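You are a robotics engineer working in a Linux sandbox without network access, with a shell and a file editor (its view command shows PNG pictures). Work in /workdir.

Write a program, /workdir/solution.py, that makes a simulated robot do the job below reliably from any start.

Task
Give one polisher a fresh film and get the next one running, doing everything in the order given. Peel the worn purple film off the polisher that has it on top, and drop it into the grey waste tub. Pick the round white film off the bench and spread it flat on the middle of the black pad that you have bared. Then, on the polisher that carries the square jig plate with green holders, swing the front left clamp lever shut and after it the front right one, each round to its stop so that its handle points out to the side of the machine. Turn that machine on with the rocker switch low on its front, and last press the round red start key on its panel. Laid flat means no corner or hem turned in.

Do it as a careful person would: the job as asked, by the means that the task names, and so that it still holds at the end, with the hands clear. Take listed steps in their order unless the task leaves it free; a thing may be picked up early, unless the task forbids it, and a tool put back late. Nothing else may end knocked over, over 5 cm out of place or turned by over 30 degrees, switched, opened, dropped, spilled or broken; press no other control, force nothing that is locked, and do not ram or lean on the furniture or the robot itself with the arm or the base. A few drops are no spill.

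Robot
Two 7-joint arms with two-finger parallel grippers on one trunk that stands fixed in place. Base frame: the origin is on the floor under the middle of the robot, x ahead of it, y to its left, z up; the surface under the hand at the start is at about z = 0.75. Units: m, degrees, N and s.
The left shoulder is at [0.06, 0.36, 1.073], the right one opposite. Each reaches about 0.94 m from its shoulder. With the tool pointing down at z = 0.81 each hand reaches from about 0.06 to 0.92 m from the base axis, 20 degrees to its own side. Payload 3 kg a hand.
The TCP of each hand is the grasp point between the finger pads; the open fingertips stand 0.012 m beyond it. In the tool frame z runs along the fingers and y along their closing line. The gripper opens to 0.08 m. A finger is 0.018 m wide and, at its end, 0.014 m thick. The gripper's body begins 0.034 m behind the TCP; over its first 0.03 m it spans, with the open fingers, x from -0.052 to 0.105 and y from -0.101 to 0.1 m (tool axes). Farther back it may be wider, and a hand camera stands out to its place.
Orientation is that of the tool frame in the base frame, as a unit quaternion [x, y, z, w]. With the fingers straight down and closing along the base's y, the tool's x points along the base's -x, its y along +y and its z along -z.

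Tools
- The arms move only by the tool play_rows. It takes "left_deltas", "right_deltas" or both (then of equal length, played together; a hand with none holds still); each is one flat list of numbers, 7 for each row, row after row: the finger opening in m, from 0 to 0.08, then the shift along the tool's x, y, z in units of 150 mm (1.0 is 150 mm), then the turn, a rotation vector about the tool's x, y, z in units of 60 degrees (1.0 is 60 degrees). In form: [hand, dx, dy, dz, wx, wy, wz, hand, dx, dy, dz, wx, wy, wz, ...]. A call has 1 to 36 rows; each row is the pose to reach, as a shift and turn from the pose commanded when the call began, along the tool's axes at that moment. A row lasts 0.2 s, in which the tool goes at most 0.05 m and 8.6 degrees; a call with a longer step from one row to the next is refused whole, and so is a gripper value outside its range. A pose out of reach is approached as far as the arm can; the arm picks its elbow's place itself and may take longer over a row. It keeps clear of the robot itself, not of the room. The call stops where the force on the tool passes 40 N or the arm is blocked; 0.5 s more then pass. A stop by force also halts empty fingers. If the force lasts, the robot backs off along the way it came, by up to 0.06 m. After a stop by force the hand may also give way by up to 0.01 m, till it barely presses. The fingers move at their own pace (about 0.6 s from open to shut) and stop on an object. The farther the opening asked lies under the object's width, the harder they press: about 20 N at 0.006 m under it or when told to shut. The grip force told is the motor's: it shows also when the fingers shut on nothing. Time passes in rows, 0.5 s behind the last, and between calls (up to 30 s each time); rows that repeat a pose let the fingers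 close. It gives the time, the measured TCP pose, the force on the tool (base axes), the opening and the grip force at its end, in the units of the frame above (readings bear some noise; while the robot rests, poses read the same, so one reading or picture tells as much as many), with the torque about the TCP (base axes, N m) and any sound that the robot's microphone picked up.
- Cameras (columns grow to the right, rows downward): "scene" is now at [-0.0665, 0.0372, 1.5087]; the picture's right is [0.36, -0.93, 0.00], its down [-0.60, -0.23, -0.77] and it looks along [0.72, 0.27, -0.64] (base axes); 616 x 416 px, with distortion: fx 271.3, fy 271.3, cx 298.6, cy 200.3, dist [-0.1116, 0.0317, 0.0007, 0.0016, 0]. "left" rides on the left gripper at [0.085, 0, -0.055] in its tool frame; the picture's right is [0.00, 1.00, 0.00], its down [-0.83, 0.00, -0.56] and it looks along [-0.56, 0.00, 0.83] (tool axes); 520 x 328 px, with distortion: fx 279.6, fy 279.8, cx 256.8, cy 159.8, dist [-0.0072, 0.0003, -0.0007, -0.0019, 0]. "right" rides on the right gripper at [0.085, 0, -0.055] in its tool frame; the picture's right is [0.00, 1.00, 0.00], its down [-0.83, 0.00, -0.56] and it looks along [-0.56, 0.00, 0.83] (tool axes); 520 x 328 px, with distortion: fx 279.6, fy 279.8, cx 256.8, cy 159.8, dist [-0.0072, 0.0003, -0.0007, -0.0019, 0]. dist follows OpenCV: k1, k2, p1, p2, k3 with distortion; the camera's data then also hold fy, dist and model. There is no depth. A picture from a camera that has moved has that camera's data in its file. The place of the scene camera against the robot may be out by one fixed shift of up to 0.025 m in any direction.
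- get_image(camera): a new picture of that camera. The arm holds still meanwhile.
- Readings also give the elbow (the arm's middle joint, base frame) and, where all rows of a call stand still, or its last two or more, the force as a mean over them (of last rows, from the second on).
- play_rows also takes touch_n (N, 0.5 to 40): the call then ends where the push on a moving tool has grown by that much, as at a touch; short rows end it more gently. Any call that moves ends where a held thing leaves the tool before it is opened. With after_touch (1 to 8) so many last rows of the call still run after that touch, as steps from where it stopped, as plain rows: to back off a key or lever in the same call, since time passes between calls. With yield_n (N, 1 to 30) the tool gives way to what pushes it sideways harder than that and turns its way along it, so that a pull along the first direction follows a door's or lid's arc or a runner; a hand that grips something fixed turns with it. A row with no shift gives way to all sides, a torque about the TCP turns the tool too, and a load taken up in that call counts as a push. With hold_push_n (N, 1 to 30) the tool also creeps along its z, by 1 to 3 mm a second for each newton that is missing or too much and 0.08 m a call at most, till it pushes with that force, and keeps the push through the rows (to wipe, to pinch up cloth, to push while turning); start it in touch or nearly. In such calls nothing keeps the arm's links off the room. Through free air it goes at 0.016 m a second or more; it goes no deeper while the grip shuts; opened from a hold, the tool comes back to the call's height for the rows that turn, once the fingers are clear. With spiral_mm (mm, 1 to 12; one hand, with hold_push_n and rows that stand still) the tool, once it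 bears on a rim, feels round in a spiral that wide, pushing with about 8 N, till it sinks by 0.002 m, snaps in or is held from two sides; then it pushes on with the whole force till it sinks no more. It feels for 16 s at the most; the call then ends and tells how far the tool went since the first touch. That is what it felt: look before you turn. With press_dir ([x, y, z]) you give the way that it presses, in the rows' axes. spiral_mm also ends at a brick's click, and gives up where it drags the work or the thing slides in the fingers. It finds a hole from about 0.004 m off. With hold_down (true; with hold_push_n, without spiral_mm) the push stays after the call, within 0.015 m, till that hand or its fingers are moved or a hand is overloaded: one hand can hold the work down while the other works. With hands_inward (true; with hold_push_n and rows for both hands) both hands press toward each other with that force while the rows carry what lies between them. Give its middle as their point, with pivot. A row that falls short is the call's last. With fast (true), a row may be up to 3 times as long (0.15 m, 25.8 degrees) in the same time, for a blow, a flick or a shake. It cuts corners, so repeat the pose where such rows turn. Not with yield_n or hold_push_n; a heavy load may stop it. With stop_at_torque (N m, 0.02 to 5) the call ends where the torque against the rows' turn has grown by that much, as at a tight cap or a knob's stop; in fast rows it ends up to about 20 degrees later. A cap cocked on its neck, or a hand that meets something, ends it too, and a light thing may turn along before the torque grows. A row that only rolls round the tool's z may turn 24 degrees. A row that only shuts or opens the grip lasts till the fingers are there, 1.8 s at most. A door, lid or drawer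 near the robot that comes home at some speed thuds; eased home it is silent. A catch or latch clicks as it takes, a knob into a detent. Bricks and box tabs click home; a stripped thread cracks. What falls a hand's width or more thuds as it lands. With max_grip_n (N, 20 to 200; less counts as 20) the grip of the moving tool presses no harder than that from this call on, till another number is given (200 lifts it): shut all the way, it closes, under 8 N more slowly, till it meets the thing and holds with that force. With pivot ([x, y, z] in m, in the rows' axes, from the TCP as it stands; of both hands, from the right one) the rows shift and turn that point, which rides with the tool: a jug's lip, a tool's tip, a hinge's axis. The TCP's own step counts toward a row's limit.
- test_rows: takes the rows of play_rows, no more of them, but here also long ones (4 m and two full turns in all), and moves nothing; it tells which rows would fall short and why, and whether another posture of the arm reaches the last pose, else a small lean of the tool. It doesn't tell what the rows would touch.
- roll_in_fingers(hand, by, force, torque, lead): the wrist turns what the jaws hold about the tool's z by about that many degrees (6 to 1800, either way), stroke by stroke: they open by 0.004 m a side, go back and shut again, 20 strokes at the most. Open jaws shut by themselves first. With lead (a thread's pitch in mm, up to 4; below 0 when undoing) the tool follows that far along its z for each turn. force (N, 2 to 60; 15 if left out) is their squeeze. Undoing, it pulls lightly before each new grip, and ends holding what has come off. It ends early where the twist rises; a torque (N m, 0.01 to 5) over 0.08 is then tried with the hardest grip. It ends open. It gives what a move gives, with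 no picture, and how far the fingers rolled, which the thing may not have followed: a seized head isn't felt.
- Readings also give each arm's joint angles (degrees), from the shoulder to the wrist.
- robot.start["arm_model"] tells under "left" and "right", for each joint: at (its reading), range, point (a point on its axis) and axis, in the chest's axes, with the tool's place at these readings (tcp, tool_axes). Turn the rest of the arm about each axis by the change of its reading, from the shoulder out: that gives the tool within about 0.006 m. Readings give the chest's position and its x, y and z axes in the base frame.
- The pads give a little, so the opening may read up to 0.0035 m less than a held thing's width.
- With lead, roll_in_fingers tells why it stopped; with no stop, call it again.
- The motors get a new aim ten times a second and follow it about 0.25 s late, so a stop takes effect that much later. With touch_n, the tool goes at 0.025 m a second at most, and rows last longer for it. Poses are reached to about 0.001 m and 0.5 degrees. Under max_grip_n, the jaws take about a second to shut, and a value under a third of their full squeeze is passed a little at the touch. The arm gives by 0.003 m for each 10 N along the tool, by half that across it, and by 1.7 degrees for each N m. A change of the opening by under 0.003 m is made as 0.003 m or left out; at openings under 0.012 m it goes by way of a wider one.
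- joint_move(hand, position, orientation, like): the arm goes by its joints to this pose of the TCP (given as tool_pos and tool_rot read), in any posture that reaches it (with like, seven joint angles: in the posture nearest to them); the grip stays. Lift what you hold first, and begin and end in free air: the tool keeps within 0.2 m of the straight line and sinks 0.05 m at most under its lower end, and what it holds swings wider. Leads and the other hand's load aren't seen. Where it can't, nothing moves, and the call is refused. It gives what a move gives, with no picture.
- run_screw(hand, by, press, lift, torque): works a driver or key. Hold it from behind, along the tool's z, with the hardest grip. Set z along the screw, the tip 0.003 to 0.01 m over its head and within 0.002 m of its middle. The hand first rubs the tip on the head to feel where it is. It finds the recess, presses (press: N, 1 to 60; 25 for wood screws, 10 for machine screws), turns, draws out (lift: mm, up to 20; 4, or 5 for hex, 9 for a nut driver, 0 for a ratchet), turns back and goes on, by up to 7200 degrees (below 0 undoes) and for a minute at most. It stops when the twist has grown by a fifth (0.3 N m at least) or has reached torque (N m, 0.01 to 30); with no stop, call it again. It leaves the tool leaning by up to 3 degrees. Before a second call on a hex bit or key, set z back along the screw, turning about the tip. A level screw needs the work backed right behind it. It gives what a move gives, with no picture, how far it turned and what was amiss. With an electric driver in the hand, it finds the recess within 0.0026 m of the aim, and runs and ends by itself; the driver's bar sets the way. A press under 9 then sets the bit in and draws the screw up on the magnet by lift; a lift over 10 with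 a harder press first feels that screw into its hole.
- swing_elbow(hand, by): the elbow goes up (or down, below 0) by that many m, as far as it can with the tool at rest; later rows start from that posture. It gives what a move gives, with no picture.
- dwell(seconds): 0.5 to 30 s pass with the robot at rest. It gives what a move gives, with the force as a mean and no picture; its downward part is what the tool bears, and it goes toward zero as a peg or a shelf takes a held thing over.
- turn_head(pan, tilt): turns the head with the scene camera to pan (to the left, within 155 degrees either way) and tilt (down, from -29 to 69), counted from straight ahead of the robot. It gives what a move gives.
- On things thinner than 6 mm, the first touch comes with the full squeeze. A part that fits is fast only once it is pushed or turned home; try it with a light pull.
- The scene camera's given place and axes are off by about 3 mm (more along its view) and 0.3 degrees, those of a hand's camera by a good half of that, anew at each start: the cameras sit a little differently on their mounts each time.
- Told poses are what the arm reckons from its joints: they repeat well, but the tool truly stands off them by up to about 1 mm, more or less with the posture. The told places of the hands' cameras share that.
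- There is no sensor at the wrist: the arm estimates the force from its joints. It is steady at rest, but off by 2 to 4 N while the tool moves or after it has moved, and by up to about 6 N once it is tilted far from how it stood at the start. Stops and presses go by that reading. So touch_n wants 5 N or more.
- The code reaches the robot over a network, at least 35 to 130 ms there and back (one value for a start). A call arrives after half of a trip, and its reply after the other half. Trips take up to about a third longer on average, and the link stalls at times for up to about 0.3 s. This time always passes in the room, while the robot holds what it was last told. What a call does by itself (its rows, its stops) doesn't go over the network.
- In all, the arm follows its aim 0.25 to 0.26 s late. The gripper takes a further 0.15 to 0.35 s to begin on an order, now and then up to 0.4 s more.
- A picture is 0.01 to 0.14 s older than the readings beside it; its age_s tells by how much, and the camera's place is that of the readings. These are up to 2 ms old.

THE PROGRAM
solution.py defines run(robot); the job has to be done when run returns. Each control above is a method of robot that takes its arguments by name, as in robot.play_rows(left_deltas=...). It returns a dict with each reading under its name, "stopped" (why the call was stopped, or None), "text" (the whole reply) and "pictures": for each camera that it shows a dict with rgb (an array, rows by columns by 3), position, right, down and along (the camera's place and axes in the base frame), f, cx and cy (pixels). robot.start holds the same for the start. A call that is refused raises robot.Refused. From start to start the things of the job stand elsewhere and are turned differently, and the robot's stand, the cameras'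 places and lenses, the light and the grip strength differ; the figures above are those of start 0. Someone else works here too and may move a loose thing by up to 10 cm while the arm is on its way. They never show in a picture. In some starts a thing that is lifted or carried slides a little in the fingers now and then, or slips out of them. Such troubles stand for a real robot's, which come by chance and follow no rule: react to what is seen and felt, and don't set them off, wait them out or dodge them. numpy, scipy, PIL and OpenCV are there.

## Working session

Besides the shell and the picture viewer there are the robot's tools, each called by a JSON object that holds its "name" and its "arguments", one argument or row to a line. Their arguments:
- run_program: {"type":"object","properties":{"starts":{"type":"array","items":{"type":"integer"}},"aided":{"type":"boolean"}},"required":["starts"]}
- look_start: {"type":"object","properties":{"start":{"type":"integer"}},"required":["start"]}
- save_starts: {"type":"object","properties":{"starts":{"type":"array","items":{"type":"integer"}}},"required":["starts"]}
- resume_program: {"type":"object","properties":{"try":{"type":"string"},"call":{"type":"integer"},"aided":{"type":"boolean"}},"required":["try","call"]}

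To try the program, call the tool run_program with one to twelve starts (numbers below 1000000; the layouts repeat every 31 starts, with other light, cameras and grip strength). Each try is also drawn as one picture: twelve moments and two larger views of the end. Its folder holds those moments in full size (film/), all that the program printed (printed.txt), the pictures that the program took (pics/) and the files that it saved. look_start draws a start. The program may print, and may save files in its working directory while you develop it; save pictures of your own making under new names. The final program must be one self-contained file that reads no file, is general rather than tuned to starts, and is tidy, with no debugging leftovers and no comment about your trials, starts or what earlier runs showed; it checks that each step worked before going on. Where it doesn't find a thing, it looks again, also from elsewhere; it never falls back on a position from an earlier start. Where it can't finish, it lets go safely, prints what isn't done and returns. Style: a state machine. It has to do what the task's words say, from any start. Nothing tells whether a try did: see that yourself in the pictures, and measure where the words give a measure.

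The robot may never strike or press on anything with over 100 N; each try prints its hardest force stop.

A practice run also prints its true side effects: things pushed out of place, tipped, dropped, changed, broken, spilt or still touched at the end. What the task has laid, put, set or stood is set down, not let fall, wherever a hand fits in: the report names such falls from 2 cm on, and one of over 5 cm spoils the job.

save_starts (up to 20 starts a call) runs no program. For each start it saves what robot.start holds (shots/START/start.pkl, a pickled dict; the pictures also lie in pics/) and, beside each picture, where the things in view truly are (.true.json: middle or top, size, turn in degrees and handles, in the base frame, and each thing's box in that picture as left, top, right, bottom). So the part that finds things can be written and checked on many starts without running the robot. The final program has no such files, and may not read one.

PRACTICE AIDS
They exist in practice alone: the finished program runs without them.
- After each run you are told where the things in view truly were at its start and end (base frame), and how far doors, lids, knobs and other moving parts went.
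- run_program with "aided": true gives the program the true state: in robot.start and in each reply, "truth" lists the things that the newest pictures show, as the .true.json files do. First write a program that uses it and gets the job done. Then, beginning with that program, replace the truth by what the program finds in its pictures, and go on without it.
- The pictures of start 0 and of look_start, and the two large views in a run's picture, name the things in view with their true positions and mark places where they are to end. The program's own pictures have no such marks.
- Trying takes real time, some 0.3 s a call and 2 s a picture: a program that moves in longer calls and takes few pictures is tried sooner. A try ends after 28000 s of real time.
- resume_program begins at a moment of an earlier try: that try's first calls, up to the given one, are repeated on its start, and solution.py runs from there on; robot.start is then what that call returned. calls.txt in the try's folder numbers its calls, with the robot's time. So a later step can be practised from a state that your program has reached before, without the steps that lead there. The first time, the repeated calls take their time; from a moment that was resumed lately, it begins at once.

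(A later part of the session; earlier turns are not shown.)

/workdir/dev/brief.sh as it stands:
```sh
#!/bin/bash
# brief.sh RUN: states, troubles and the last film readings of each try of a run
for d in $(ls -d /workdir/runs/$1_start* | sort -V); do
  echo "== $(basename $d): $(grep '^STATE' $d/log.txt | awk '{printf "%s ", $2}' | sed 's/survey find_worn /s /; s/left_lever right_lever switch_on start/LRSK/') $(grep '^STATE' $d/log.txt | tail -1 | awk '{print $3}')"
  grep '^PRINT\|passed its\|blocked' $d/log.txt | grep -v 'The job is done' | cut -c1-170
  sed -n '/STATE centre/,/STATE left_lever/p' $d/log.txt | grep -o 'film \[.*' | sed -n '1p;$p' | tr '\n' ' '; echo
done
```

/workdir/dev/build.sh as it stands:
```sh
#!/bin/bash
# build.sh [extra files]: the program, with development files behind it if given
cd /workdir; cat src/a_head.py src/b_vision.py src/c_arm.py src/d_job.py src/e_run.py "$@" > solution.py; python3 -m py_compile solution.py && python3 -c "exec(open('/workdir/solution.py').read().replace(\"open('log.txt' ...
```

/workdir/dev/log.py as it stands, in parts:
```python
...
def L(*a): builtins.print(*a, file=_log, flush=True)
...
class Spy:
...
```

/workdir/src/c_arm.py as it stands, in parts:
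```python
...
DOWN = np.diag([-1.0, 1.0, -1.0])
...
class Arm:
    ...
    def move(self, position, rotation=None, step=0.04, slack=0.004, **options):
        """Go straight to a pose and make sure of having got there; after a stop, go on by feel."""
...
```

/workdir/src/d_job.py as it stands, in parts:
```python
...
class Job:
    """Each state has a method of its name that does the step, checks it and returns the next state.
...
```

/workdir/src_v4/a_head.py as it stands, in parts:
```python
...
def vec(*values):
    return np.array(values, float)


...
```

{"name": "run_program", "arguments": {
  "starts": [250,237,221,251,223,101,86,233],
  "aided": true
}}

```text
start 250: the program ran to its end; ended at 158 s after 97 calls; force stops 0; side effects: none; picture: runs/043_start250/film.png
truly, at the start (base frame, m): polishing film middle [0.612, 0.419, 1.019], its own corners [[0.567, 0.464, 1.019], [0.567, 0.374, 1.019], [0.657, 0.374, 1.019], [0.657, 0.464, 1.019]], 100% lying open; waste water tub middle [0.309, 0.083, 0.8], turned 88.0 degrees; polishing film middle [0.34, 0.4, 0.75], its own corners [[0.295, 0.445, 0.75], [0.295, 0.355, 0.75], [0.385, 0.355, 0.75], [0.385, 0.445, 0.75]], 100% lying open; first polisher pad seat top [0.612, 0.419, 1.019], turned -90.0 degrees; front left clamp lever middle [0.508, 0.014, 1.043], turned to 115.0 degrees (shut 0.0, open 115.0); front right clamp lever middle [0.502, -0.162, 1.043], turned to 115.0 degrees (shut 0.0, open 115.0); mains switch middle [0.439, -0.152, 0.785], turned to -12.0 degrees (shut -12.0, open 12.0); start key middle [0.459, -0.125, 0.87], slid to -0.0 (shut 0.0, open 0.001); green-holder polishing jig middle [0.611, -0.072, 1.029], turned -91.0 degrees; platen middle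 [0.618, -0.069, 1.008], turned to 0.0 degrees (shut 0.0, open 360.0); back right clamp lever middle [0.701, -0.181, 1.043], turned to 0.0 degrees (shut 0.0, open 115.0); back left clamp lever middle [0.708, 0.034, 1.043], turned to 0.0 degrees (shut 0.0, open 115.0); front right clamp lever middle [0.497, 0.324, 1.043], turned to 112.0 degrees (shut 0.0, open 115.0); front left clamp lever middle [0.501, 0.501, 1.043], turned to 115.0 degrees (shut 0.0, open 115.0); rubber polishing pad middle [0.612, 0.419, 1.016], turned -90.0 degrees; platen middle [0.612, 0.419, 1.008], turned to -0.0 degrees (shut 0.0, open 360.0)
truly, at the end (base frame, m): polishing film middle [0.308, 0.078, 0.775], its own corners [[0.251, 0.08, 0.754], [0.311, 0.021, 0.755], [0.368, 0.08, 0.786], [0.304, 0.136, 0.793]], 94% lying open; waste water tub middle [0.309, 0.083, 0.8], turned 88.0 degrees; polishing film middle [0.611, 0.418, 1.019], its own corners [[0.562, 0.459, 1.019], [0.57, 0.37, 1.019], [0.659, 0.377, 1.019], [0.652, 0.467, 1.019]], 100% lying open; first polisher pad seat top [0.612, 0.419, 1.019], turned -90.0 degrees; front left clamp lever middle [0.514, 0.036, 1.043], turned to 0.0 degrees (shut 0.0, open 115.0); front right clamp lever middle [0.519, -0.179, 1.043], turned to 0.0 degrees (shut 0.0, open 115.0); mains switch middle [0.439, -0.152, 0.785], turned to 12.0 degrees (shut -12.0, open 12.0); start key middle [0.459, -0.125, 0.87], slid to -0.0 (shut 0.0, open 0.001); front right clamp lever middle [0.497, 0.324, 1.043], turned to 112.0 degrees (shut 0.0, open 115.0); front left clamp lever middle [0.501, 0.501, 1.043], turned to 115.0 degrees (shut 0.0, open 115.0); rubber polishing pad middle [0.612, 0.419, 1.016], turned -90.0 degrees; platen middle [0.612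, 0.419, 1.008], turned to -0.0 degrees (shut 0.0, open 360.0); bottle cap middle [0.56, -0.505, 0.902], turned -70.0 degrees; start key middle [0.454, 0.362, 0.87], slid to -0.0 (shut 0.0, open 0.001); front left clamp lever middle [0.667, -0.765, 1.043], turned to 115.0 degrees (shut 0.0, open 115.0); back right clamp lever middle [0.713, 0.326, 1.043], turned to 115.0 degrees (shut 0.0, open 115.0)
truly, parts that move: front left clamp lever turns from 0 (shut) to 115 (open) degrees: 115 at the start, -0 to 115 on the way, 0 at the end; front right clamp lever turns from 0 (shut) to 115 (open) degrees: 115 at the start, -0 to 115 on the way, 0 at the end; mains switch turns from -12 (shut) to 12 (open) degrees: -12 at the start, -12 to 12 on the way, 12 at the end; start key slides from 0 (shut) to 1 (open) mm: -0 at the start, -0 to 0.8 on the way, -0 at the end; platen turns from 0 (shut) to 360 (open) degrees: 0 at the start, 0 to 0 on the way, 0 at the end; back right clamp lever turns from 0 (shut) to 115 (open) degrees: 0 at the start, 0 to 115 on the way, 115 at the end; back left clamp lever turns from 0 (shut) to 115 (open) degrees: 0 at the start, 0 to 115 on the way, 0 at the end; front right clamp lever turns from 0 (shut) to 115 (open) degrees: 112 at the start, 112 to 112 on the way, 112 at the end
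The job is done.

start 237: the program ran to its end; ended at 176 s after 112 calls; force stops 0; side effects: none; picture: runs/043_start237/film.png
truly, at the start (base frame, m): polishing film middle [0.712, 0.369, 1.019], its own corners [[0.667, 0.414, 1.019], [0.667, 0.324, 1.019], [0.757, 0.324, 1.019], [0.757, 0.414, 1.019]], 100% lying open; waste water tub middle [0.42, 0.169, 0.8], turned -17.0 degrees; polishing film middle [0.44, 0.35, 0.75], its own corners [[0.395, 0.395, 0.75], [0.395, 0.305, 0.75], [0.485, 0.305, 0.75], [0.485, 0.395, 0.75]], 100% lying open; first polisher pad seat top [0.712, 0.369, 1.019], turned -90.0 degrees; front left clamp lever middle [0.608, -0.036, 1.043], turned to 115.0 degrees (shut 0.0, open 115.0); front right clamp lever middle [0.602, -0.212, 1.043], turned to 115.0 degrees (shut 0.0, open 115.0); mains switch middle [0.539, -0.202, 0.785], turned to -12.0 degrees (shut -12.0, open 12.0); start key middle [0.559, -0.175, 0.87], slid to -0.0 (shut 0.0, open 0.001); front right clamp lever middle [0.597, 0.274, 1.043], turned to 112.0 degrees (shut 0.0, open 115.0); front left clamp lever middle [0.601, 0.451, 1.043], turned to 115.0 degrees (shut 0.0, open 115.0); rubber polishing pad middle [0.712, 0.369, 1.016], turned -90.0 degrees; platen middle [0.712, 0.369, 1.008], turned to -0.0 degrees (shut 0.0, open 360.0); back right clamp lever middle [0.813, 0.276, 1.043], turned to 115.0 degrees (shut 0.0, open 115.0); back left clamp lever middle [0.81, 0.453, 1.043], turned to 115.0 degrees (shut 0.0, open 115.0); green-holder polishing jig middle [0.711, -0.122, 1.029], turned -91.0 degrees; start key middle [0.554, 0.312, 0.87], slid to -0.0 (shut 0.0, open 0.001)
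truly, at the end (base frame, m): polishing film middle [0.424, 0.167, 0.764], its own corners [[0.378, 0.206, 0.761], [0.385, 0.122, 0.761], [0.47, 0.129, 0.76], [0.466, 0.21, 0.764]], 94% lying open; waste water tub middle [0.42, 0.169, 0.8], turned -17.0 degrees; polishing film middle [0.709, 0.366, 1.019], its own corners [[0.658, 0.403, 1.019], [0.673, 0.315, 1.019], [0.761, 0.329, 1.02], [0.746, 0.418, 1.019]], 100% lying open; first polisher pad seat top [0.712, 0.369, 1.019], turned -90.0 degrees; front left clamp lever middle [0.614, -0.014, 1.043], turned to 0.0 degrees (shut 0.0, open 115.0); front right clamp lever middle [0.619, -0.229, 1.043], turned to 0.0 degrees (shut 0.0, open 115.0); mains switch middle [0.539, -0.202, 0.785], turned to 12.0 degrees (shut -12.0, open 12.0); start key middle [0.559, -0.175, 0.87], slid to -0.0 (shut 0.0, open 0.001); front right clamp lever middle [0.597, 0.274, 1.043], turned to 112.0 degrees (shut 0.0, open 115.0); front left clamp lever middle [0.601, 0.451, 1.043], turned to 115.0 degrees (shut 0.0, open 115.0); rubber polishing pad middle [0.712, 0.369, 1.016], turned -90.0 degrees; platen middle [0.712, 0.369, 1.008], turned to -0.0 degrees (shut 0.0, open 360.0); start key middle [0.554, 0.312, 0.87], slid to -0.0 (shut 0.0, open 0.001); clear key middle [0.554, 0.334, 0.87], slid to -0.0 (shut 0.0, open 0.001); jog key middle [0.554, 0.356, 0.87], slid to -0.0 (shut 0.0, open 0.001); down key middle [0.554, 0.379, 0.87], slid to -0.0 (shut 0.0, open 0.001)
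truly, parts that move: front left clamp lever turns from 0 (shut) to 115 (open) degrees: 115 at the start, -0 to 115 on the way, 0 at the end; front right clamp lever turns from 0 (shut) to 115 (open) degrees: 115 at the start, -0 to 115 on the way, 0 at the end; mains switch turns from -12 (shut) to 12 (open) degrees: -12 at the start, -12 to 12 on the way, 12 at the end; start key slides from 0 (shut) to 1 (open) mm: -0 at the start, -0 to 1.1 on the way, -0 at the end; front right clamp lever turns from 0 (shut) to 115 (open) degrees: 112 at the start, 112 to 112 on the way, 112 at the end; front left clamp lever turns from 0 (shut) to 115 (open) degrees: 115 at the start, 115 to 115 on the way, 115 at the end; platen turns from 0 (shut) to 360 (open) degrees: -0 at the start, -467 to -0 on the way, -0 at the end; back right clamp lever turns from 0 (shut) to 115 (open) degrees: 115 at the start, 0 to 115 on the way, 0 at the end
The job is done.

start 221: the program ran to its end; ended at 184 s after 107 calls; force stops 0; side effects: none; picture: runs/043_start221/film.png
truly, at the start (base frame, m): polishing film middle [0.712, 0.419, 1.019], its own corners [[0.667, 0.464, 1.019], [0.667, 0.374, 1.019], [0.757, 0.374, 1.019], [0.757, 0.464, 1.019]], 100% lying open; waste water tub middle [0.403, 0.146, 0.8], turned -88.0 degrees; polishing film middle [0.44, 0.4, 0.75], its own corners [[0.395, 0.445, 0.75], [0.395, 0.355, 0.75], [0.485, 0.355, 0.75], [0.485, 0.445, 0.75]], 100% lying open; first polisher pad seat top [0.712, 0.419, 1.019], turned -90.0 degrees; front left clamp lever middle [0.608, 0.014, 1.043], turned to 115.0 degrees (shut 0.0, open 115.0); front right clamp lever middle [0.602, -0.162, 1.043], turned to 115.0 degrees (shut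 0.0, open 115.0); mains switch middle [0.539, -0.152, 0.785], turned to -12.0 degrees (shut -12.0, open 12.0); start key middle [0.559, -0.125, 0.87], slid to -0.0 (shut 0.0, open 0.001); front right clamp lever middle [0.597, 0.324, 1.043], turned to 112.0 degrees (shut 0.0, open 115.0); front left clamp lever middle [0.601, 0.501, 1.043], turned to 115.0 degrees (shut 0.0, open 115.0); rubber polishing pad middle [0.712, 0.419, 1.016], turned -90.0 degrees; platen middle [0.712, 0.419, 1.008], turned to -0.0 degrees (shut 0.0, open 360.0); green-holder polishing jig middle [0.711, -0.072, 1.029], turned -91.0 degrees; bottle cap middle [0.563, 0.117, 0.902], turned -70.0 degrees; start key middle [0.554, 0.362, 0.87], slid to -0.0 (shut 0.0, open 0.001); back right clamp lever middle [0.813, 0.326, 1.043], turned to 115.0 degrees (shut 0.0, open 115.0)
truly, at the end (base frame, m): polishing film middle [0.403, 0.147, 0.764], its own corners [[0.414, 0.205, 0.754], [0.344, 0.162, 0.762], [0.391, 0.088, 0.754], [0.462, 0.132, 0.767]], 98% lying open; waste water tub middle [0.403, 0.146, 0.8], turned -88.0 degrees; polishing film middle [0.708, 0.417, 1.019], its own corners [[0.658, 0.456, 1.019], [0.669, 0.367, 1.019], [0.758, 0.378, 1.019], [0.748, 0.467, 1.019]], 100% lying open; first polisher pad seat top [0.712, 0.419, 1.019], turned -90.0 degrees; front left clamp lever middle [0.614, 0.036, 1.043], turned to 0.0 degrees (shut 0.0, open 115.0); front right clamp lever middle [0.619, -0.179, 1.043], turned to 0.0 degrees (shut 0.0, open 115.0); mains switch middle [0.539, -0.152, 0.785], turned to 12.0 degrees (shut -12.0, open 12.0); start key middle [0.559, -0.125, 0.87], slid to -0.0 (shut 0.0, open 0.001); front right clamp lever middle [0.597, 0.324, 1.043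], turned to 112.0 degrees (shut 0.0, open 115.0); front left clamp lever middle [0.601, 0.501, 1.043], turned to 115.0 degrees (shut 0.0, open 115.0); rubber polishing pad middle [0.712, 0.419, 1.016], turned -90.0 degrees; platen middle [0.712, 0.419, 1.008], turned to 0.0 degrees (shut 0.0, open 360.0); back right clamp lever middle [0.813, 0.326, 1.043], turned to 115.0 degrees (shut 0.0, open 115.0); back left clamp lever middle [0.81, 0.503, 1.043], turned to 115.0 degrees (shut 0.0, open 115.0); bottle cap middle [0.66, -0.505, 0.902], turned -70.0 degrees; bottle cap middle [0.563, 0.117, 0.902], turned -70.0 degrees
truly, parts that move: front left clamp lever turns from 0 (shut) to 115 (open) degrees: 115 at the start, -0 to 115 on the way, 0 at the end; front right clamp lever turns from 0 (shut) to 115 (open) degrees: 115 at the start, -0 to 115 on the way, 0 at the end; mains switch turns from -12 (shut) to 12 (open) degrees: -12 at the start, -12 to 12 on the way, 12 at the end; start key slides from 0 (shut) to 1 (open) mm: -0 at the start, -0 to 0.8 on the way, -0 at the end; front right clamp lever turns from 0 (shut) to 115 (open) degrees: 112 at the start, 112 to 112 on the way, 112 at the end; front left clamp lever turns from 0 (shut) to 115 (open) degrees: 115 at the start, 115 to 115 on the way, 115 at the end; platen turns from 0 (shut) to 360 (open) degrees: -0 at the start, -467 to -0 on the way, 0 at the end; back right clamp lever turns from 0 (shut) to 115 (open) degrees: 115 at the start, 0 to 115 on the way, 115 at the end
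The job is done.

start 251: the program ran to its end; ended at 150 s after 89 calls; force stops 0; side effects: none; picture: runs/043_start251/film.png
truly, at the start (base frame, m): polishing film middle [0.712, 0.369, 1.019], its own corners [[0.667, 0.414, 1.019], [0.667, 0.324, 1.019], [0.757, 0.324, 1.019], [0.757, 0.414, 1.019]], 100% lying open; waste water tub middle [0.427, 0.15, 0.8], turned -90.0 degrees; polishing film middle [0.44, 0.35, 0.75], its own corners [[0.395, 0.395, 0.75], [0.395, 0.305, 0.75], [0.485, 0.305, 0.75], [0.485, 0.395, 0.75]], 100% lying open; first polisher pad seat top [0.712, 0.369, 1.019], turned -90.0 degrees; front left clamp lever middle [0.608, -0.036, 1.043], turned to 115.0 degrees (shut 0.0, open 115.0); front right clamp lever middle [0.602, -0.212, 1.043], turned to 115.0 degrees (shut 0.0, open 115.0); mains switch middle [0.539, -0.202, 0.785], turned to -12.0 degrees (shut -12.0, open 12.0); start key middle [0.559, -0.175, 0.87], slid to -0.0 (shut 0.0, open 0.001); front right clamp lever middle [0.597, 0.274, 1.043], turned to 112.0 degrees (shut 0.0, open 115.0); front left clamp lever middle [0.601, 0.451, 1.043], turned to 115.0 degrees (shut 0.0, open 115.0); rubber polishing pad middle [0.712, 0.369, 1.016], turned -90.0 degrees; platen middle [0.712, 0.369, 1.008], turned to -0.0 degrees (shut 0.0, open 360.0); back right clamp lever middle [0.813, 0.276, 1.043], turned to 115.0 degrees (shut 0.0, open 115.0); green-holder polishing jig middle [0.711, -0.122, 1.029], turned -91.0 degrees; bottle cap middle [0.563, 0.067, 0.902], turned -70.0 degrees
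truly, at the end (base frame, m): polishing film middle [0.424, 0.148, 0.763], its own corners [[0.435, 0.209, 0.756], [0.368, 0.161, 0.786], [0.409, 0.089, 0.754], [0.484, 0.134, 0.754]], 100% lying open; waste water tub middle [0.427, 0.15, 0.8], turned -90.0 degrees; polishing film middle [0.712, 0.37, 1.019], its own corners [[0.66, 0.406, 1.019], [0.676, 0.318, 1.019], [0.764, 0.334, 1.019], [0.748, 0.422, 1.019]], 100% lying open; first polisher pad seat top [0.712, 0.369, 1.019], turned -90.0 degrees; front left clamp lever middle [0.614, -0.014, 1.043], turned to 0.0 degrees (shut 0.0, open 115.0); front right clamp lever middle [0.619, -0.229, 1.043], turned to 0.0 degrees (shut 0.0, open 115.0); mains switch middle [0.539, -0.202, 0.785], turned to 12.0 degrees (shut -12.0, open 12.0); start key middle [0.559, -0.175, 0.87], slid to -0.0 (shut 0.0, open 0.001); front right clamp lever middle [0.597, 0.274, 1.043], turned to 112.0 degrees (shut 0.0, open 115.0); front left clamp lever middle [0.601, 0.451, 1.043], turned to 115.0 degrees (shut 0.0, open 115.0); rubber polishing pad middle [0.712, 0.369, 1.016], turned -90.0 degrees; platen middle [0.712, 0.369, 1.008], turned to -0.0 degrees (shut 0.0, open 360.0); start key middle [0.554, 0.312, 0.87], slid to -0.0 (shut 0.0, open 0.001); clear key middle [0.554, 0.334, 0.87], slid to -0.0 (shut 0.0, open 0.001); jog key middle [0.554, 0.356, 0.87], slid to -0.0 (shut 0.0, open 0.001); down key middle [0.554, 0.379, 0.87], slid to -0.0 (shut 0.0, open 0.001)
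truly, parts that move: front left clamp lever turns from 0 (shut) to 115 (open) degrees: 115 at the start, 0 to 115 on the way, 0 at the end; front right clamp lever turns from 0 (shut) to 115 (open) degrees: 115 at the start, -0 to 115 on the way, 0 at the end; mains switch turns from -12 (shut) to 12 (open) degrees: -12 at the start, -12 to 12 on the way, 12 at the end; start key slides from 0 (shut) to 1 (open) mm: -0 at the start, -0 to 1.1 on the way, -0 at the end; front right clamp lever turns from 0 (shut) to 115 (open) degrees: 112 at the start, 112 to 112 on the way, 112 at the end; front left clamp lever turns from 0 (shut) to 115 (open) degrees: 115 at the start, 115 to 115 on the way, 115 at the end; platen turns from 0 (shut) to 360 (open) degrees: -0 at the start, -475.4 to -0 on the way, -0 at the end; back right clamp lever turns from 0 (shut) to 115 (open) degrees: 115 at the start, 0 to 115 on the way, 0 at the end
The job is done.

start 223: the program ran to its end; ended at 192 s after 121 calls; force stops 0; side effects: none; picture: runs/043_start223/film.png
truly, at the start (base frame, m): polishing film middle [0.762, 0.419, 1.019], its own corners [[0.717, 0.464, 1.019], [0.717, 0.374, 1.019], [0.807, 0.374, 1.019], [0.807, 0.464, 1.019]], 100% lying open; waste water tub middle [0.462, -0.021, 0.8], turned -72.0 degrees; polishing film middle [0.49, 0.4, 0.75], its own corners [[0.445, 0.445, 0.75], [0.445, 0.355, 0.75], [0.535, 0.355, 0.75], [0.535, 0.445, 0.75]], 100% lying open; first polisher pad seat top [0.762, 0.419, 1.019], turned -90.0 degrees; front left clamp lever middle [0.658, 0.014, 1.043], turned to 115.0 degrees (shut 0.0, open 115.0); front right clamp lever middle [0.652, -0.162, 1.043], turned to 115.0 degrees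 (shut 0.0, open 115.0); mains switch middle [0.589, -0.152, 0.785], turned to -12.0 degrees (shut -12.0, open 12.0); start key middle [0.609, -0.125, 0.87], slid to -0.0 (shut 0.0, open 0.001); front right clamp lever middle [0.647, 0.324, 1.043], turned to 112.0 degrees (shut 0.0, open 115.0); front left clamp lever middle [0.651, 0.501, 1.043], turned to 115.0 degrees (shut 0.0, open 115.0); rubber polishing pad middle [0.762, 0.419, 1.016], turned -90.0 degrees; platen middle [0.762, 0.419, 1.008], turned to -0.0 degrees (shut 0.0, open 360.0); back right clamp lever middle [0.863, 0.326, 1.043], turned to 115.0 degrees (shut 0.0, open 115.0); back left clamp lever middle [0.86, 0.503, 1.043], turned to 115.0 degrees (shut 0.0, open 115.0)
truly, at the end (base frame, m): polishing film middle [0.462, -0.022, 0.774], its own corners [[0.451, 0.038, 0.769], [0.404, -0.027, 0.796], [0.464, -0.079, 0.756], [0.521, -0.016, 0.754]], 97% lying open; waste water tub middle [0.462, -0.021, 0.8], turned -72.0 degrees; polishing film middle [0.762, 0.42, 1.019], its own corners [[0.712, 0.459, 1.019], [0.722, 0.37, 1.02], [0.811, 0.38, 1.02], [0.801, 0.469, 1.019]], 100% lying open; first polisher pad seat top [0.762, 0.419, 1.019], turned -90.0 degrees; front left clamp lever middle [0.664, 0.036, 1.043], turned to 0.0 degrees (shut 0.0, open 115.0); front right clamp lever middle [0.669, -0.179, 1.043], turned to 0.0 degrees (shut 0.0, open 115.0); mains switch middle [0.589, -0.152, 0.785], turned to 12.0 degrees (shut -12.0, open 12.0); start key middle [0.609, -0.125, 0.87], slid to -0.0 (shut 0.0, open 0.001); front right clamp lever middle [0.647, 0.324, 1.043], turned to 112.0 degrees (shut 0.0, open 115.0); front left clamp lever middle [0.651, 0.501, 1.043], turned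 to 115.0 degrees (shut 0.0, open 115.0); rubber polishing pad middle [0.762, 0.419, 1.016], turned -90.0 degrees; platen middle [0.762, 0.419, 1.008], turned to 0.0 degrees (shut 0.0, open 360.0); back right clamp lever middle [0.863, 0.326, 1.043], turned to 115.0 degrees (shut 0.0, open 115.0); back left clamp lever middle [0.86, 0.503, 1.043], turned to 115.0 degrees (shut 0.0, open 115.0); bottle cap middle [0.613, 0.117, 0.902], turned -70.0 degrees; first fibre polisher middle [0.73, 0.416, 0.912], turned -90.0 degrees
truly, parts that move: front left clamp lever turns from 0 (shut) to 115 (open) degrees: 115 at the start, 0 to 115 on the way, 0 at the end; front right clamp lever turns from 0 (shut) to 115 (open) degrees: 115 at the start, -0 to 115 on the way, 0 at the end; mains switch turns from -12 (shut) to 12 (open) degrees: -12 at the start, -12 to 12 on the way, 12 at the end; start key slides from 0 (shut) to 1 (open) mm: -0 at the start, -0 to 0.9 on the way, -0 at the end; front right clamp lever turns from 0 (shut) to 115 (open) degrees: 112 at the start, 112 to 112 on the way, 112 at the end; front left clamp lever turns from 0 (shut) to 115 (open) degrees: 115 at the start, 115 to 115 on the way, 115 at the end; platen turns from 0 (shut) to 360 (open) degrees: -0 at the start, -475.4 to -0 on the way, 0 at the end; back right clamp lever turns from 0 (shut) to 115 (open) degrees: 115 at the start, 0 to 115 on the way, 115 at the end
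Could not pick the white film up: the film stayed on the bench.
The job is done.

start 101: the program ran to its end; ended at 164 s after 98 calls; force stops 0; side effects: none; picture: runs/043_start101/film.png
truly, at the start (base frame, m): polishing film middle [0.612, 0.419, 1.019], its own corners [[0.567, 0.464, 1.019], [0.567, 0.374, 1.019], [0.657, 0.374, 1.019], [0.657, 0.464, 1.019]], 100% lying open; waste water tub middle [0.325, 0.145, 0.8], turned 77.0 degrees; polishing film middle [0.34, 0.4, 0.75], its own corners [[0.295, 0.445, 0.75], [0.295, 0.355, 0.75], [0.385, 0.355, 0.75], [0.385, 0.445, 0.75]], 100% lying open; first polisher pad seat top [0.612, 0.419, 1.019], turned -90.0 degrees; front left clamp lever middle [0.508, 0.014, 1.043], turned to 115.0 degrees (shut 0.0, open 115.0); front right clamp lever middle [0.502, -0.162, 1.043], turned to 115.0 degrees (shut 0.0, open 115.0); mains switch middle [0.439, -0.152, 0.785], turned to -12.0 degrees (shut -12.0, open 12.0); start key middle [0.459, -0.125, 0.87], slid to -0.0 (shut 0.0, open 0.001); front right clamp lever middle [0.497, 0.324, 1.043], turned to 112.0 degrees (shut 0.0, open 115.0); rubber polishing pad middle [0.612, 0.419, 1.016], turned -90.0 degrees; back right clamp lever middle [0.713, 0.325, 1.043], turned to 115.0 degrees (shut 0.0, open 115.0); platen middle [0.612, 0.419, 1.008], turned to -0.0 degrees (shut 0.0, open 360.0); green-holder polishing jig middle [0.611, -0.073, 1.029], turned -91.0 degrees; front left clamp lever middle [0.501, 0.501, 1.043], turned to 115.0 degrees (shut 0.0, open 115.0); back left clamp lever middle [0.711, 0.502, 1.043], turned to 115.0 degrees (shut 0.0, open 115.0); back right clamp lever middle [0.701, -0.181, 1.043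], turned to 0.0 degrees (shut 0.0, open 115.0)
truly, at the end (base frame, m): polishing film middle [0.292, 0.142, 0.803], its own corners [[0.262, 0.156, 0.854], [0.254, 0.096, 0.794], [0.326, 0.125, 0.755], [0.327, 0.192, 0.809]], 61% lying open; waste water tub middle [0.325, 0.145, 0.8], turned 77.0 degrees; polishing film middle [0.611, 0.419, 1.019], its own corners [[0.557, 0.452, 1.02], [0.578, 0.365, 1.019], [0.666, 0.386, 1.019], [0.645, 0.473, 1.019]], 100% lying open; first polisher pad seat top [0.612, 0.419, 1.019], turned -90.0 degrees; front left clamp lever middle [0.514, 0.036, 1.043], turned to 0.0 degrees (shut 0.0, open 115.0); front right clamp lever middle [0.519, -0.179, 1.043], turned to 0.0 degrees (shut 0.0, open 115.0); mains switch middle [0.439, -0.152, 0.785], turned to 12.0 degrees (shut -12.0, open 12.0); start key middle [0.459, -0.125, 0.87], slid to -0.0 (shut 0.0, open 0.001); front right clamp lever middle [0.497, 0.324, 1.043], turned to 112.0 degrees (shut 0.0, open 115.0); front left clamp lever middle [0.501, 0.501, 1.043], turned to 115.0 degrees (shut 0.0, open 115.0); rubber polishing pad middle [0.612, 0.419, 1.016], turned -90.0 degrees; platen middle [0.612, 0.419, 1.008], turned to -0.0 degrees (shut 0.0, open 360.0); bottle cap middle [0.56, -0.505, 0.902], turned -70.0 degrees; front left clamp lever middle [0.667, -0.765, 1.043], turned to 115.0 degrees (shut 0.0, open 115.0); start key middle [0.454, 0.361, 0.87], slid to -0.0 (shut 0.0, open 0.001); back right clamp lever middle [0.713, 0.325, 1.043], turned to 115.0 degrees (shut 0.0, open 115.0)
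truly, parts that move: front left clamp lever turns from 0 (shut) to 115 (open) degrees: 115 at the start, -0 to 115 on the way, 0 at the end; front right clamp lever turns from 0 (shut) to 115 (open) degrees: 115 at the start, -0 to 115 on the way, 0 at the end; mains switch turns from -12 (shut) to 12 (open) degrees: -12 at the start, -12 to 12 on the way, 12 at the end; start key slides from 0 (shut) to 1 (open) mm: -0 at the start, -0 to 1.1 on the way, -0 at the end; front right clamp lever turns from 0 (shut) to 115 (open) degrees: 112 at the start, 112 to 112 on the way, 112 at the end; back right clamp lever turns from 0 (shut) to 115 (open) degrees: 115 at the start, 115 to 115 on the way, 115 at the end; platen turns from 0 (shut) to 360 (open) degrees: -0 at the start, -2642.8 to -0 on the way, -0 at the end; front left clamp lever turns from 0 (shut) to 115 (open) degrees: 115 at the start, 115 to 115 on the way, 115 at the end
The job is done.

start 86: the program ran to its end; ended at 181 s after 116 calls; force stops 0; side effects: none; picture: runs/043_start86/film.png
truly, at the start (base frame, m): polishing film middle [0.612, 0.419, 1.019], its own corners [[0.567, 0.464, 1.019], [0.567, 0.374, 1.019], [0.657, 0.374, 1.019], [0.657, 0.464, 1.019]], 100% lying open; waste water tub middle [0.325, 0.164, 0.8], turned -92.0 degrees; polishing film middle [0.34, 0.4, 0.75], its own corners [[0.295, 0.445, 0.75], [0.295, 0.355, 0.75], [0.385, 0.355, 0.75], [0.385, 0.445, 0.75]], 100% lying open; first polisher pad seat top [0.612, 0.419, 1.019], turned -90.0 degrees; front left clamp lever middle [0.508, 0.014, 1.043], turned to 115.0 degrees (shut 0.0, open 115.0); front right clamp lever middle [0.502, -0.162, 1.043], turned to 115.0 degrees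 (shut 0.0, open 115.0); mains switch middle [0.439, -0.152, 0.785], turned to -12.0 degrees (shut -12.0, open 12.0); start key middle [0.459, -0.125, 0.87], slid to -0.0 (shut 0.0, open 0.001); back right clamp lever middle [0.701, -0.181, 1.043], turned to 0.0 degrees (shut 0.0, open 115.0); front right clamp lever middle [0.497, 0.324, 1.043], turned to 112.0 degrees (shut 0.0, open 115.0); green-holder polishing jig middle [0.611, -0.073, 1.029], turned -91.0 degrees; polishing film middle [0.618, -0.07, 1.019], its own corners [[0.573, -0.025, 1.019], [0.573, -0.114, 1.019], [0.663, -0.115, 1.019], [0.663, -0.025, 1.019]], 100% lying open; back right clamp lever middle [0.713, 0.325, 1.043], turned to 115.0 degrees (shut 0.0, open 115.0); rubber polishing pad middle [0.612, 0.419, 1.016], turned -90.0 degrees; back left clamp lever middle [0.708, 0.034, 1.043], turned to 0.0 degrees (shut 0.0, open 115.0); platen middle [0.612, 0.419, 1.008], turned to -0.0 degrees (shut 0.0, open 360.0)
truly, at the end (base frame, m): polishing film middle [0.324, 0.151, 0.776], its own corners [[0.266, 0.144, 0.754], [0.335, 0.092, 0.766], [0.383, 0.161, 0.79], [0.312, 0.211, 0.788]], 97% lying open; waste water tub middle [0.325, 0.164, 0.8], turned -93.0 degrees; polishing film middle [0.612, 0.418, 1.019], its own corners [[0.558, 0.451, 1.019], [0.579, 0.364, 1.019], [0.666, 0.385, 1.021], [0.645, 0.472, 1.019]], 100% lying open; first polisher pad seat top [0.612, 0.419, 1.019], turned -90.0 degrees; front left clamp lever middle [0.514, 0.036, 1.043], turned to 0.0 degrees (shut 0.0, open 115.0); front right clamp lever middle [0.519, -0.179, 1.043], turned to 0.0 degrees (shut 0.0, open 115.0); mains switch middle [0.439, -0.152, 0.785], turned to 12.0 degrees (shut -12.0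, open 12.0); start key middle [0.459, -0.125, 0.87], slid to -0.0 (shut 0.0, open 0.001); front right clamp lever middle [0.497, 0.324, 1.043], turned to 112.0 degrees (shut 0.0, open 115.0); front left clamp lever middle [0.501, 0.501, 1.043], turned to 115.0 degrees (shut 0.0, open 115.0); rubber polishing pad middle [0.612, 0.419, 1.016], turned -90.0 degrees; platen middle [0.612, 0.419, 1.008], turned to -0.0 degrees (shut 0.0, open 360.0); bottle cap middle [0.56, -0.505, 0.902], turned -70.0 degrees; front left clamp lever middle [0.667, -0.765, 1.043], turned to 115.0 degrees (shut 0.0, open 115.0); start key middle [0.454, 0.361, 0.87], slid to -0.0 (shut 0.0, open 0.001); clear key middle [0.454, 0.384, 0.87], slid to -0.0 (shut 0.0, open 0.001)
truly, parts that move: front left clamp lever turns from 0 (shut) to 115 (open) degrees: 115 at the start, -0 to 115 on the way, 0 at the end; front right clamp lever turns from 0 (shut) to 115 (open) degrees: 115 at the start, -0 to 115 on the way, 0 at the end; mains switch turns from -12 (shut) to 12 (open) degrees: -12 at the start, -12 to 12 on the way, 12 at the end; start key slides from 0 (shut) to 1 (open) mm: -0 at the start, -0 to 1 on the way, -0 at the end; back right clamp lever turns from 0 (shut) to 115 (open) degrees: 0 at the start, 0 to 0 on the way, 0 at the end; front right clamp lever turns from 0 (shut) to 115 (open) degrees: 112 at the start, 112 to 112 on the way, 112 at the end; back right clamp lever turns from 0 (shut) to 115 (open) degrees: 115 at the start, 115 to 115 on the way, 115 at the end; back left clamp lever turns from 0 (shut) to 115 (open) degrees: 0 at the start, 0 to 115 on the way, 0 at the end
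The job is done.

start 233: the program ran to its end; ended at 199 s after 115 calls; force stops 0; side effects: none; picture: runs/043_start233/film.png
truly, at the start (base frame, m): polishing film middle [0.712, 0.419, 1.019], its own corners [[0.667, 0.464, 1.019], [0.667, 0.374, 1.019], [0.757, 0.374, 1.019], [0.757, 0.464, 1.019]], 100% lying open; waste water tub middle [0.421, 0.194, 0.8], turned 93.0 degrees; polishing film middle [0.44, 0.4, 0.75], its own corners [[0.395, 0.445, 0.75], [0.395, 0.355, 0.75], [0.485, 0.355, 0.75], [0.485, 0.445, 0.75]], 100% lying open; first polisher pad seat top [0.712, 0.419, 1.019], turned -90.0 degrees; front left clamp lever middle [0.608, 0.014, 1.043], turned to 115.0 degrees (shut 0.0, open 115.0); front right clamp lever middle [0.602, -0.162, 1.043], turned to 115.0 degrees (shut 0.0, open 115.0); mains switch middle [0.539, -0.152, 0.785], turned to -12.0 degrees (shut -12.0, open 12.0); start key middle [0.559, -0.125, 0.87], slid to -0.0 (shut 0.0, open 0.001); front right clamp lever middle [0.597, 0.324, 1.043], turned to 112.0 degrees (shut 0.0, open 115.0); front left clamp lever middle [0.601, 0.501, 1.043], turned to 115.0 degrees (shut 0.0, open 115.0); green-holder polishing jig middle [0.711, -0.072, 1.029], turned -91.0 degrees; platen middle [0.718, -0.069, 1.008], turned to 0.0 degrees (shut 0.0, open 360.0); rubber polishing pad middle [0.712, 0.419, 1.016], turned -90.0 degrees; back right clamp lever middle [0.801, -0.181, 1.043], turned to 0.0 degrees (shut 0.0, open 115.0); platen middle [0.712, 0.419, 1.008], turned to -0.0 degrees (shut 0.0, open 360.0); back right clamp lever middle [0.813, 0.326, 1.043], turned to 115.0 degrees (shut 0.0, open 115.0)
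truly, at the end (base frame, m): polishing film middle [0.425, 0.192, 0.761], its own corners [[0.433, 0.253, 0.762], [0.363, 0.201, 0.755], [0.417, 0.129, 0.758], [0.481, 0.185, 0.785]], 100% lying open; waste water tub middle [0.421, 0.194, 0.8], turned 93.0 degrees; polishing film middle [0.712, 0.419, 1.019], its own corners [[0.66, 0.455, 1.019], [0.676, 0.367, 1.019], [0.765, 0.383, 1.019], [0.749, 0.471, 1.019]], 100% lying open; first polisher pad seat top [0.712, 0.419, 1.019], turned -90.0 degrees; front left clamp lever middle [0.614, 0.036, 1.043], turned to 0.0 degrees (shut 0.0, open 115.0); front right clamp lever middle [0.619, -0.179, 1.043], turned to 0.0 degrees (shut 0.0, open 115.0); mains switch middle [0.539, -0.152, 0.785], turned to 12.0 degrees (shut -12.0, open 12.0); start key middle [0.559, -0.125, 0.87], slid to -0.0 (shut 0.0, open 0.001); front right clamp lever middle [0.597, 0.324, 1.043], turned to 112.0 degrees (shut 0.0, open 115.0); front left clamp lever middle [0.601, 0.501, 1.043], turned to 115.0 degrees (shut 0.0, open 115.0); rubber polishing pad middle [0.712, 0.419, 1.016], turned -90.0 degrees; platen middle [0.712, 0.419, 1.008], turned to -0.1 degrees (shut 0.0, open 360.0); start key middle [0.554, 0.362, 0.87], slid to -0.0 (shut 0.0, open 0.001); back right clamp lever middle [0.813, 0.326, 1.043], turned to 115.0 degrees (shut 0.0, open 115.0); back left clamp lever middle [0.81, 0.503, 1.043], turned to 115.0 degrees (shut 0.0, open 115.0); bottle cap middle [0.66, -0.505, 0.902], turned -70.0 degrees
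truly, parts that move: front left clamp lever turns from 0 (shut) to 115 (open) degrees: 115 at the start, -0 to 115 on the way, 0 at the end; front right clamp lever turns from 0 (shut) to 115 (open) degrees: 115 at the start, -0 to 115 on the way, 0 at the end; mains switch turns from -12 (shut) to 12 (open) degrees: -12 at the start, -12 to 12 on the way, 12 at the end; start key slides from 0 (shut) to 1 (open) mm: -0 at the start, -0 to 1.2 on the way, -0 at the end; front right clamp lever turns from 0 (shut) to 115 (open) degrees: 112 at the start, 112 to 112 on the way, 112 at the end; front left clamp lever turns from 0 (shut) to 115 (open) degrees: 115 at the start, 115 to 115 on the way, 115 at the end; platen turns from 0 (shut) to 360 (open) degrees: 0 at the start, 0 to 0 on the way, 0 at the end; back right clamp lever turns from 0 (shut) to 115 (open) degrees: 0 at the start, 0 to 0 on the way, 0 at the end
The job is done.
```

```bash
cd /workdir; dev/brief.sh 043; sed -n '/STATE find_tub/,/STATE find_fresh/p' runs/043_start101/log.txt | sed 's/ q \[[^]]*\]//' | cut -c1-170; sed -n '/STATE pick/,/PRINT/p' runs/043_start223/log.txt | grep -v 'image\|swing' | sed 's/ q \[[^]]*\]//' | cut -c1-170 | head -22
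cat > dev/x17.py <<'EOF'

def run(robot):
    spy = Spy(robot); job = Job(spy); a = job.right
    a.move(vec(0.5, -0.07, 1.2), DOWN)
    for i in range(3):
        r = spy.get_image(camera='right')
        L('X', r.get('clock'), [(t['name'], t.get('centre'), {k: v for k, v in t.items() if 'joint' in k or 'turn' in k or 'open' in k}) for t in r['truth'] if t['name'] == 'platen' or 'jig' in t['name']])
        r = spy.dwell(seconds=1); L(r['text'][-200:])
EOF
dev/build.sh dev/log.py dev/x17.py
```

```text
== 043_start86: s peel find_tub dump find_fresh pick lay centre centre LRSK  t=168
film [0.608, 0.415, 1.019] top 1.021 c [0, 0, 2, 0] o 1.00 film [0.612, 0.418, 1.019] top 1.021 c [0, 0, 2, 0] o 1.00 
== 043_start101: s peel find_tub dump find_fresh pick lay centre centre LRSK  t=151
film [0.615, 0.42, 1.019] top 1.020 c [1, 0, 0, 0] o 1.00 film [0.611, 0.419, 1.019] top 1.020 c [1, 0, 0, 0] o 1.00 
== 043_start221: s peel find_tub find_worn peel find_tub dump find_fresh pick lay centre LRSK  t=171
film [0.708, 0.417, 1.019] top 1.019 c [0, 0, 0, 0] o 1.00 film [0.708, 0.417, 1.019] top 1.019 c [0, 0, 0, 0] o 1.00 
== 043_start223: s peel find_tub dump find_fresh pick find_fresh pick lay centre centre LRSK  t=179
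PRINT Could not pick the white film up: the film stayed on the bench.
film [0.759, 0.421, 1.02] top 1.021 c [-1, -1, -1, -1] o 1.00 film [0.762, 0.42, 1.019] top 1.021 c [0, 1, 1, 0] o 1.00 
== 043_start233: s peel find_tub find_worn peel find_tub dump find_fresh pick lay centre centre LRSK  t=186
film [0.717, 0.418, 1.019] top 1.020 c [0, 0, 0, 0] o 1.00 film [0.712, 0.419, 1.019] top 1.020 c [0, 0, 0, 0] o 1.00 
== 043_start237: s peel find_tub dump find_fresh pick find_fresh pick lay centre LRSK  t=164
film [0.709, 0.366, 1.019] top 1.022 c [0, 0, 1, 0] o 1.00 film [0.709, 0.366, 1.019] top 1.022 c [0, 0, 1, 0] o 1.00 
== 043_start250: s peel find_tub dump find_fresh pick lay centre centre LRSK  t=146
film [0.607, 0.415, 1.019] top 1.020 c [0, 0, 0, 0] o 1.00 film [0.611, 0.418, 1.019] top 1.020 c [0, 0, 0, 0] o 1.00 
== 043_start251: s peel find_tub dump find_fresh pick lay centre LRSK  t=137
film [0.712, 0.37, 1.019] top 1.020 c [0, 0, 0, 0] o 1.00 film [0.712, 0.37, 1.019] top 1.020 c [0, 0, 0, 0] o 1.00 
STATE find_tub t=23
   15 l n3  [0.612, 0.4174, 1.1355] F [-0.8, 0.0, -1.6] g 0.0073    film [0.613, 0.419, 1.124] top 1.150 c [-18, 0, -12, -18] o 0.50
   16 l n7  [0.3759, 0.4188, 1.1349] F [-1.4, 1.4, -0.8] g 0.0073    film [0.376, 0.42, 1.123] top 1.151 c [-16, 3, -13, -19] o 0.51
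   17 l n5  [0.376, 0.2669, 1.1192] F [-1.2, 0.6, 1.4] g 0.0073    film [0.373, 0.268, 1.108] top 1.153 c [-1, 14, -26, -32] o 0.47
   18 image left
  FIT TUB [ 0.3249  0.1436  0.85   76.4693] match 0.86 err [-0.1 -1.4] yaw -0.5
STATE dump t=28
   19 l n8  [0.3255, 0.1437, 1.09] F [-1.3, 0.6, 1.2] g 0.007    film [0.324, 0.146, 1.077] top 1.104 c [-15, -7, -11, -17] o 0.48
   20 image left
  FIT TUB [ 0.3259  0.1444  0.85   76.4479] match 0.77 err [ 0.9 -0.6] yaw -0.6
   21 l n8  [0.3248, 0.1438, 0.9401] F [-1.1, 1.7, -0.3] g 0.007    film [0.324, 0.146, 0.927] top 0.954 c [-15, -7, -11, -17] o 0.48
   22 l n1  [0.3249, 0.1433, 0.9401] F [-1.6, 2.3, 0.1] g 0.0566    film [0.295, 0.141, 0.805] top 0.854 c [49, -12, -49, 9] o 0.58
   23 l n1  [0.3249, 0.1433, 0.9401] F [-1.5, 2.4, 0.2] g 0.0798    film [0.292, 0.142, 0.803] top 0.854 c [51, -9, -48, 6] o 0.61
   24 l n5  [0.3251, 0.1449, 1.0902] F [-1.3, 0.1, 0.0] g 0.0798    film [0.292, 0.142, 0.803] top 0.854 c [51, -9, -48, 6] o 0.61
   25 l n8  [0.3748, 0.2732, 1.1194] F [-1.3, -0.9, -2.1] g 0.0798    film [0.292, 0.142, 0.803] top 0.854 c [51, -9, -48, 6] o 0.61
   26 image left
  FIT TUB [ 0.3243  0.1433  0.85   76.4299] match 0.82 err [-0.7 -1.7] yaw -0.6
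STATE find_fresh t=40
STATE pick t=45
   30 l n6  [0.4877, 0.3985, 0.9001] F [-0.7, -0.1, 0.5] g 0.0799    film [0.49, 0.4, 0.75] top 0.750 c [0, 0, 0, 0] o 1.00
   31 l n7  [0.4889, 0.3984, 0.8002] F [-1.1, -0.2, 0.3] g 0.0799    film [0.49, 0.4, 0.75] top 0.750 c [0, 0, 0, 0] o 1.00
  FIT FILM [0.4891 0.3983 0.75   0.    ] match 0.97 err [-0.9 -1.7]
   33 l n2  [0.4885, 0.3985, 0.7823] F [-1.1, -0.3, 0.5] g 0.0799    film [0.49, 0.4, 0.75] top 0.750 c [0, 0, 0, 0] o 1.00
   35 l n2  [0.4885, 0.3988, 0.7729] F [-2.1, 0.6, 0.8] g 0.0799    film [0.49, 0.4, 0.75] top 0.750 c [0, 0, 0, 0] o 1.00
   36 l n6  [0.4888, 0.3986, 0.7633] F [0.2, 0.0, 1.9] g 0.0799    film [0.49, 0.4, 0.75] top 0.750 c [0, 0, 0, 0] o 1.00
   37 l n3  [0.489, 0.3986, 0.7632] F [-0.7, -0.2, 5.9] g 0.0799    film [0.49, 0.4, 0.75] top 0.750 c [0, 0, 0, 0] o 1.00
   39 l n3  [0.4892, 0.3989, 0.7632] F [-0.5, 0.5, 5.9] g 0.067    film [0.491, 0.399, 0.754] top 0.766 c [-4, 8, 0, -4] o 0.97
   41 l n3  [0.4895, 0.3987, 0.7631] F [-1.0, 0.3, 5.9] g 0.0558    film [0.491, 0.402, 0.755] top 0.776 c [-5, -5, 1, -4] o 0.87
   42 l n1  [0.4893, 0.3986, 0.7647] F [-0.3, 1.0, 0.7] g 0.0429    film [0.492, 0.396, 0.758] top 0.787 c [-6, -8, -6, -8] o 0.86
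   43 l n1  [0.4896, 0.3984, 0.7677] F [-1.1, -0.1, -1.6] g 0.03    film [0.491, 0.394, 0.751] top 0.753 c [0, 2, -1, -1] o 1.00
   44 l n3  [0.4894, 0.3982, 0.7896] F [-1.1, -0.7, 0.1] g 0.03    film [0.491, 0.394, 0.751] top 0.753 c [0, 2, -1, -1] o 1.00
  FIT FILM [0.489  0.3927 0.75   0.    ] match 0.77 err [-2.  -1.3]
   46 l n1  [0.4888, 0.3983, 0.7896] F [-1.0, -0.8, 0.1] g 0.0568    film [0.491, 0.394, 0.751] top 0.753 c [0, 2, -1, -1] o 1.00
   47 l n1  [0.4888, 0.3983, 0.7896] F [-0.8, -0.8, 0.2] g 0.0799    film [0.491, 0.394, 0.751] top 0.753 c [0, 2, -1, -1] o 1.00
PRINT Could not pick the white film up: the film stayed on the bench.
STATE pick t=74
   52 l n6  [0.4879, 0.3917, 0.9003] F [-0.9, 0.1, 0.8] g 0.0799    film [0.491, 0.394, 0.751] top 0.753 c [0, 2, -1, -1] o 1.00
   53 l n7  [0.4885, 0.3924, 0.7991] F [-0.1, 0.3, 0.8] g 0.0799    film [0.491, 0.394, 0.751] top 0.753 c [0, 2, -1, -1] o 1.00
  FIT FILM [0.4899 0.3925 0.75   0.    ] match 0.97 err [-1.1 -1.5]
   55 l n2  [0.4898, 0.3927, 0.7832] F [-0.4, -0.2, -0.1] g 0.0799    film [0.491, 0.394, 0.751] top 0.753 c [0, 2, -1, -1] o 1.00
built
```

{"name": "resume_program", "arguments": {
  "try": "043_start250",
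  "call": 97,
  "aided": true
}}

```text
start 250: the program ran to its end; ended at 167 s after 7 calls; force stops 0; side effects: none; picture: runs/044_start250/film.png
truly, at the start (base frame, m): polishing film middle [0.612, 0.419, 1.019], its own corners [[0.567, 0.464, 1.019], [0.567, 0.374, 1.019], [0.657, 0.374, 1.019], [0.657, 0.464, 1.019]], 100% lying open; waste water tub middle [0.309, 0.083, 0.8], turned 88.0 degrees; polishing film middle [0.34, 0.4, 0.75], its own corners [[0.295, 0.445, 0.75], [0.295, 0.355, 0.75], [0.385, 0.355, 0.75], [0.385, 0.445, 0.75]], 100% lying open; first polisher pad seat top [0.612, 0.419, 1.019], turned -90.0 degrees; front left clamp lever middle [0.508, 0.014, 1.043], turned to 115.0 degrees (shut 0.0, open 115.0); front right clamp lever middle [0.502, -0.162, 1.043], turned to 115.0 degrees (shut 0.0, open 115.0); mains switch middle [0.439, -0.152, 0.785], turned to -12.0 degrees (shut -12.0, open 12.0); start key middle [0.459, -0.125, 0.87], slid to -0.0 (shut 0.0, open 0.001); green-holder polishing jig middle [0.611, -0.072, 1.029], turned -91.0 degrees; platen middle [0.618, -0.069, 1.008], turned to 0.0 degrees (shut 0.0, open 360.0); back right clamp lever middle [0.701, -0.181, 1.043], turned to 0.0 degrees (shut 0.0, open 115.0); back left clamp lever middle [0.708, 0.034, 1.043], turned to 0.0 degrees (shut 0.0, open 115.0); front right clamp lever middle [0.497, 0.324, 1.043], turned to 112.0 degrees (shut 0.0, open 115.0); front left clamp lever middle [0.501, 0.501, 1.043], turned to 115.0 degrees (shut 0.0, open 115.0); rubber polishing pad middle [0.612, 0.419, 1.016], turned -90.0 degrees; platen middle [0.612, 0.419, 1.008], turned to -0.0 degrees (shut 0.0, open 360.0)
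truly, at the end (base frame, m): polishing film middle [0.308, 0.078, 0.775], its own corners [[0.251, 0.08, 0.754], [0.311, 0.021, 0.755], [0.368, 0.08, 0.786], [0.304, 0.136, 0.793]], 94% lying open; waste water tub middle [0.309, 0.083, 0.8], turned 88.0 degrees; polishing film middle [0.611, 0.418, 1.019], its own corners [[0.562, 0.459, 1.019], [0.57, 0.37, 1.019], [0.659, 0.377, 1.019], [0.652, 0.467, 1.019]], 100% lying open; first polisher pad seat top [0.612, 0.419, 1.019], turned -90.0 degrees; front left clamp lever middle [0.514, 0.036, 1.043], turned to 0.0 degrees (shut 0.0, open 115.0); front right clamp lever middle [0.519, -0.179, 1.043], turned to 0.0 degrees (shut 0.0, open 115.0); mains switch middle [0.439, -0.152, 0.785], turned to 12.0 degrees (shut -12.0, open 12.0); start key middle [0.459, -0.125, 0.87], slid to -0.0 (shut 0.0, open 0.001); green-holder polishing jig middle [0.611, -0.072, 1.029], turned -91.0 degrees; platen middle [0.609, -0.065, 1.008], turned to -433.3 degrees (shut 0.0, open 360.0); front right clamp lever middle [0.497, 0.324, 1.043], turned to 112.0 degrees (shut 0.0, open 115.0); front left clamp lever middle [0.501, 0.501, 1.043], turned to 115.0 degrees (shut 0.0, open 115.0); back right clamp lever middle [0.701, -0.181, 1.043], turned to 0.0 degrees (shut 0.0, open 115.0); back left clamp lever middle [0.708, 0.034, 1.043], turned to 0.0 degrees (shut 0.0, open 115.0); jog key middle [0.46, -0.08, 0.87], slid to -0.0 (shut 0.0, open 0.001); down key middle [0.46, -0.058, 0.87], slid to -0.0 (shut 0.0, open 0.001)
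truly, parts that move: front left clamp lever turns from 0 (shut) to 115 (open) degrees: 115 at the start, -0 to 115 on the way, 0 at the end; front right clamp lever turns from 0 (shut) to 115 (open) degrees: 115 at the start, -0 to 115 on the way, 0 at the end; mains switch turns from -12 (shut) to 12 (open) degrees: -12 at the start, -12 to 12 on the way, 12 at the end; start key slides from 0 (shut) to 1 (open) mm: -0 at the start, -0 to 0.8 on the way, -0 at the end; platen turns from 0 (shut) to 360 (open) degrees: 0 at the start, 0 to 0 on the way, 0 at the end; back right clamp lever turns from 0 (shut) to 115 (open) degrees: 0 at the start, 0 to 115 on the way, 0 at the end; back left clamp lever turns from 0 (shut) to 115 (open) degrees: 0 at the start, 0 to 115 on the way, 0 at the end; front right clamp lever turns from 0 (shut) to 115 (open) degrees: 112 at the start, 112 to 112 on the way, 112 at the end
```

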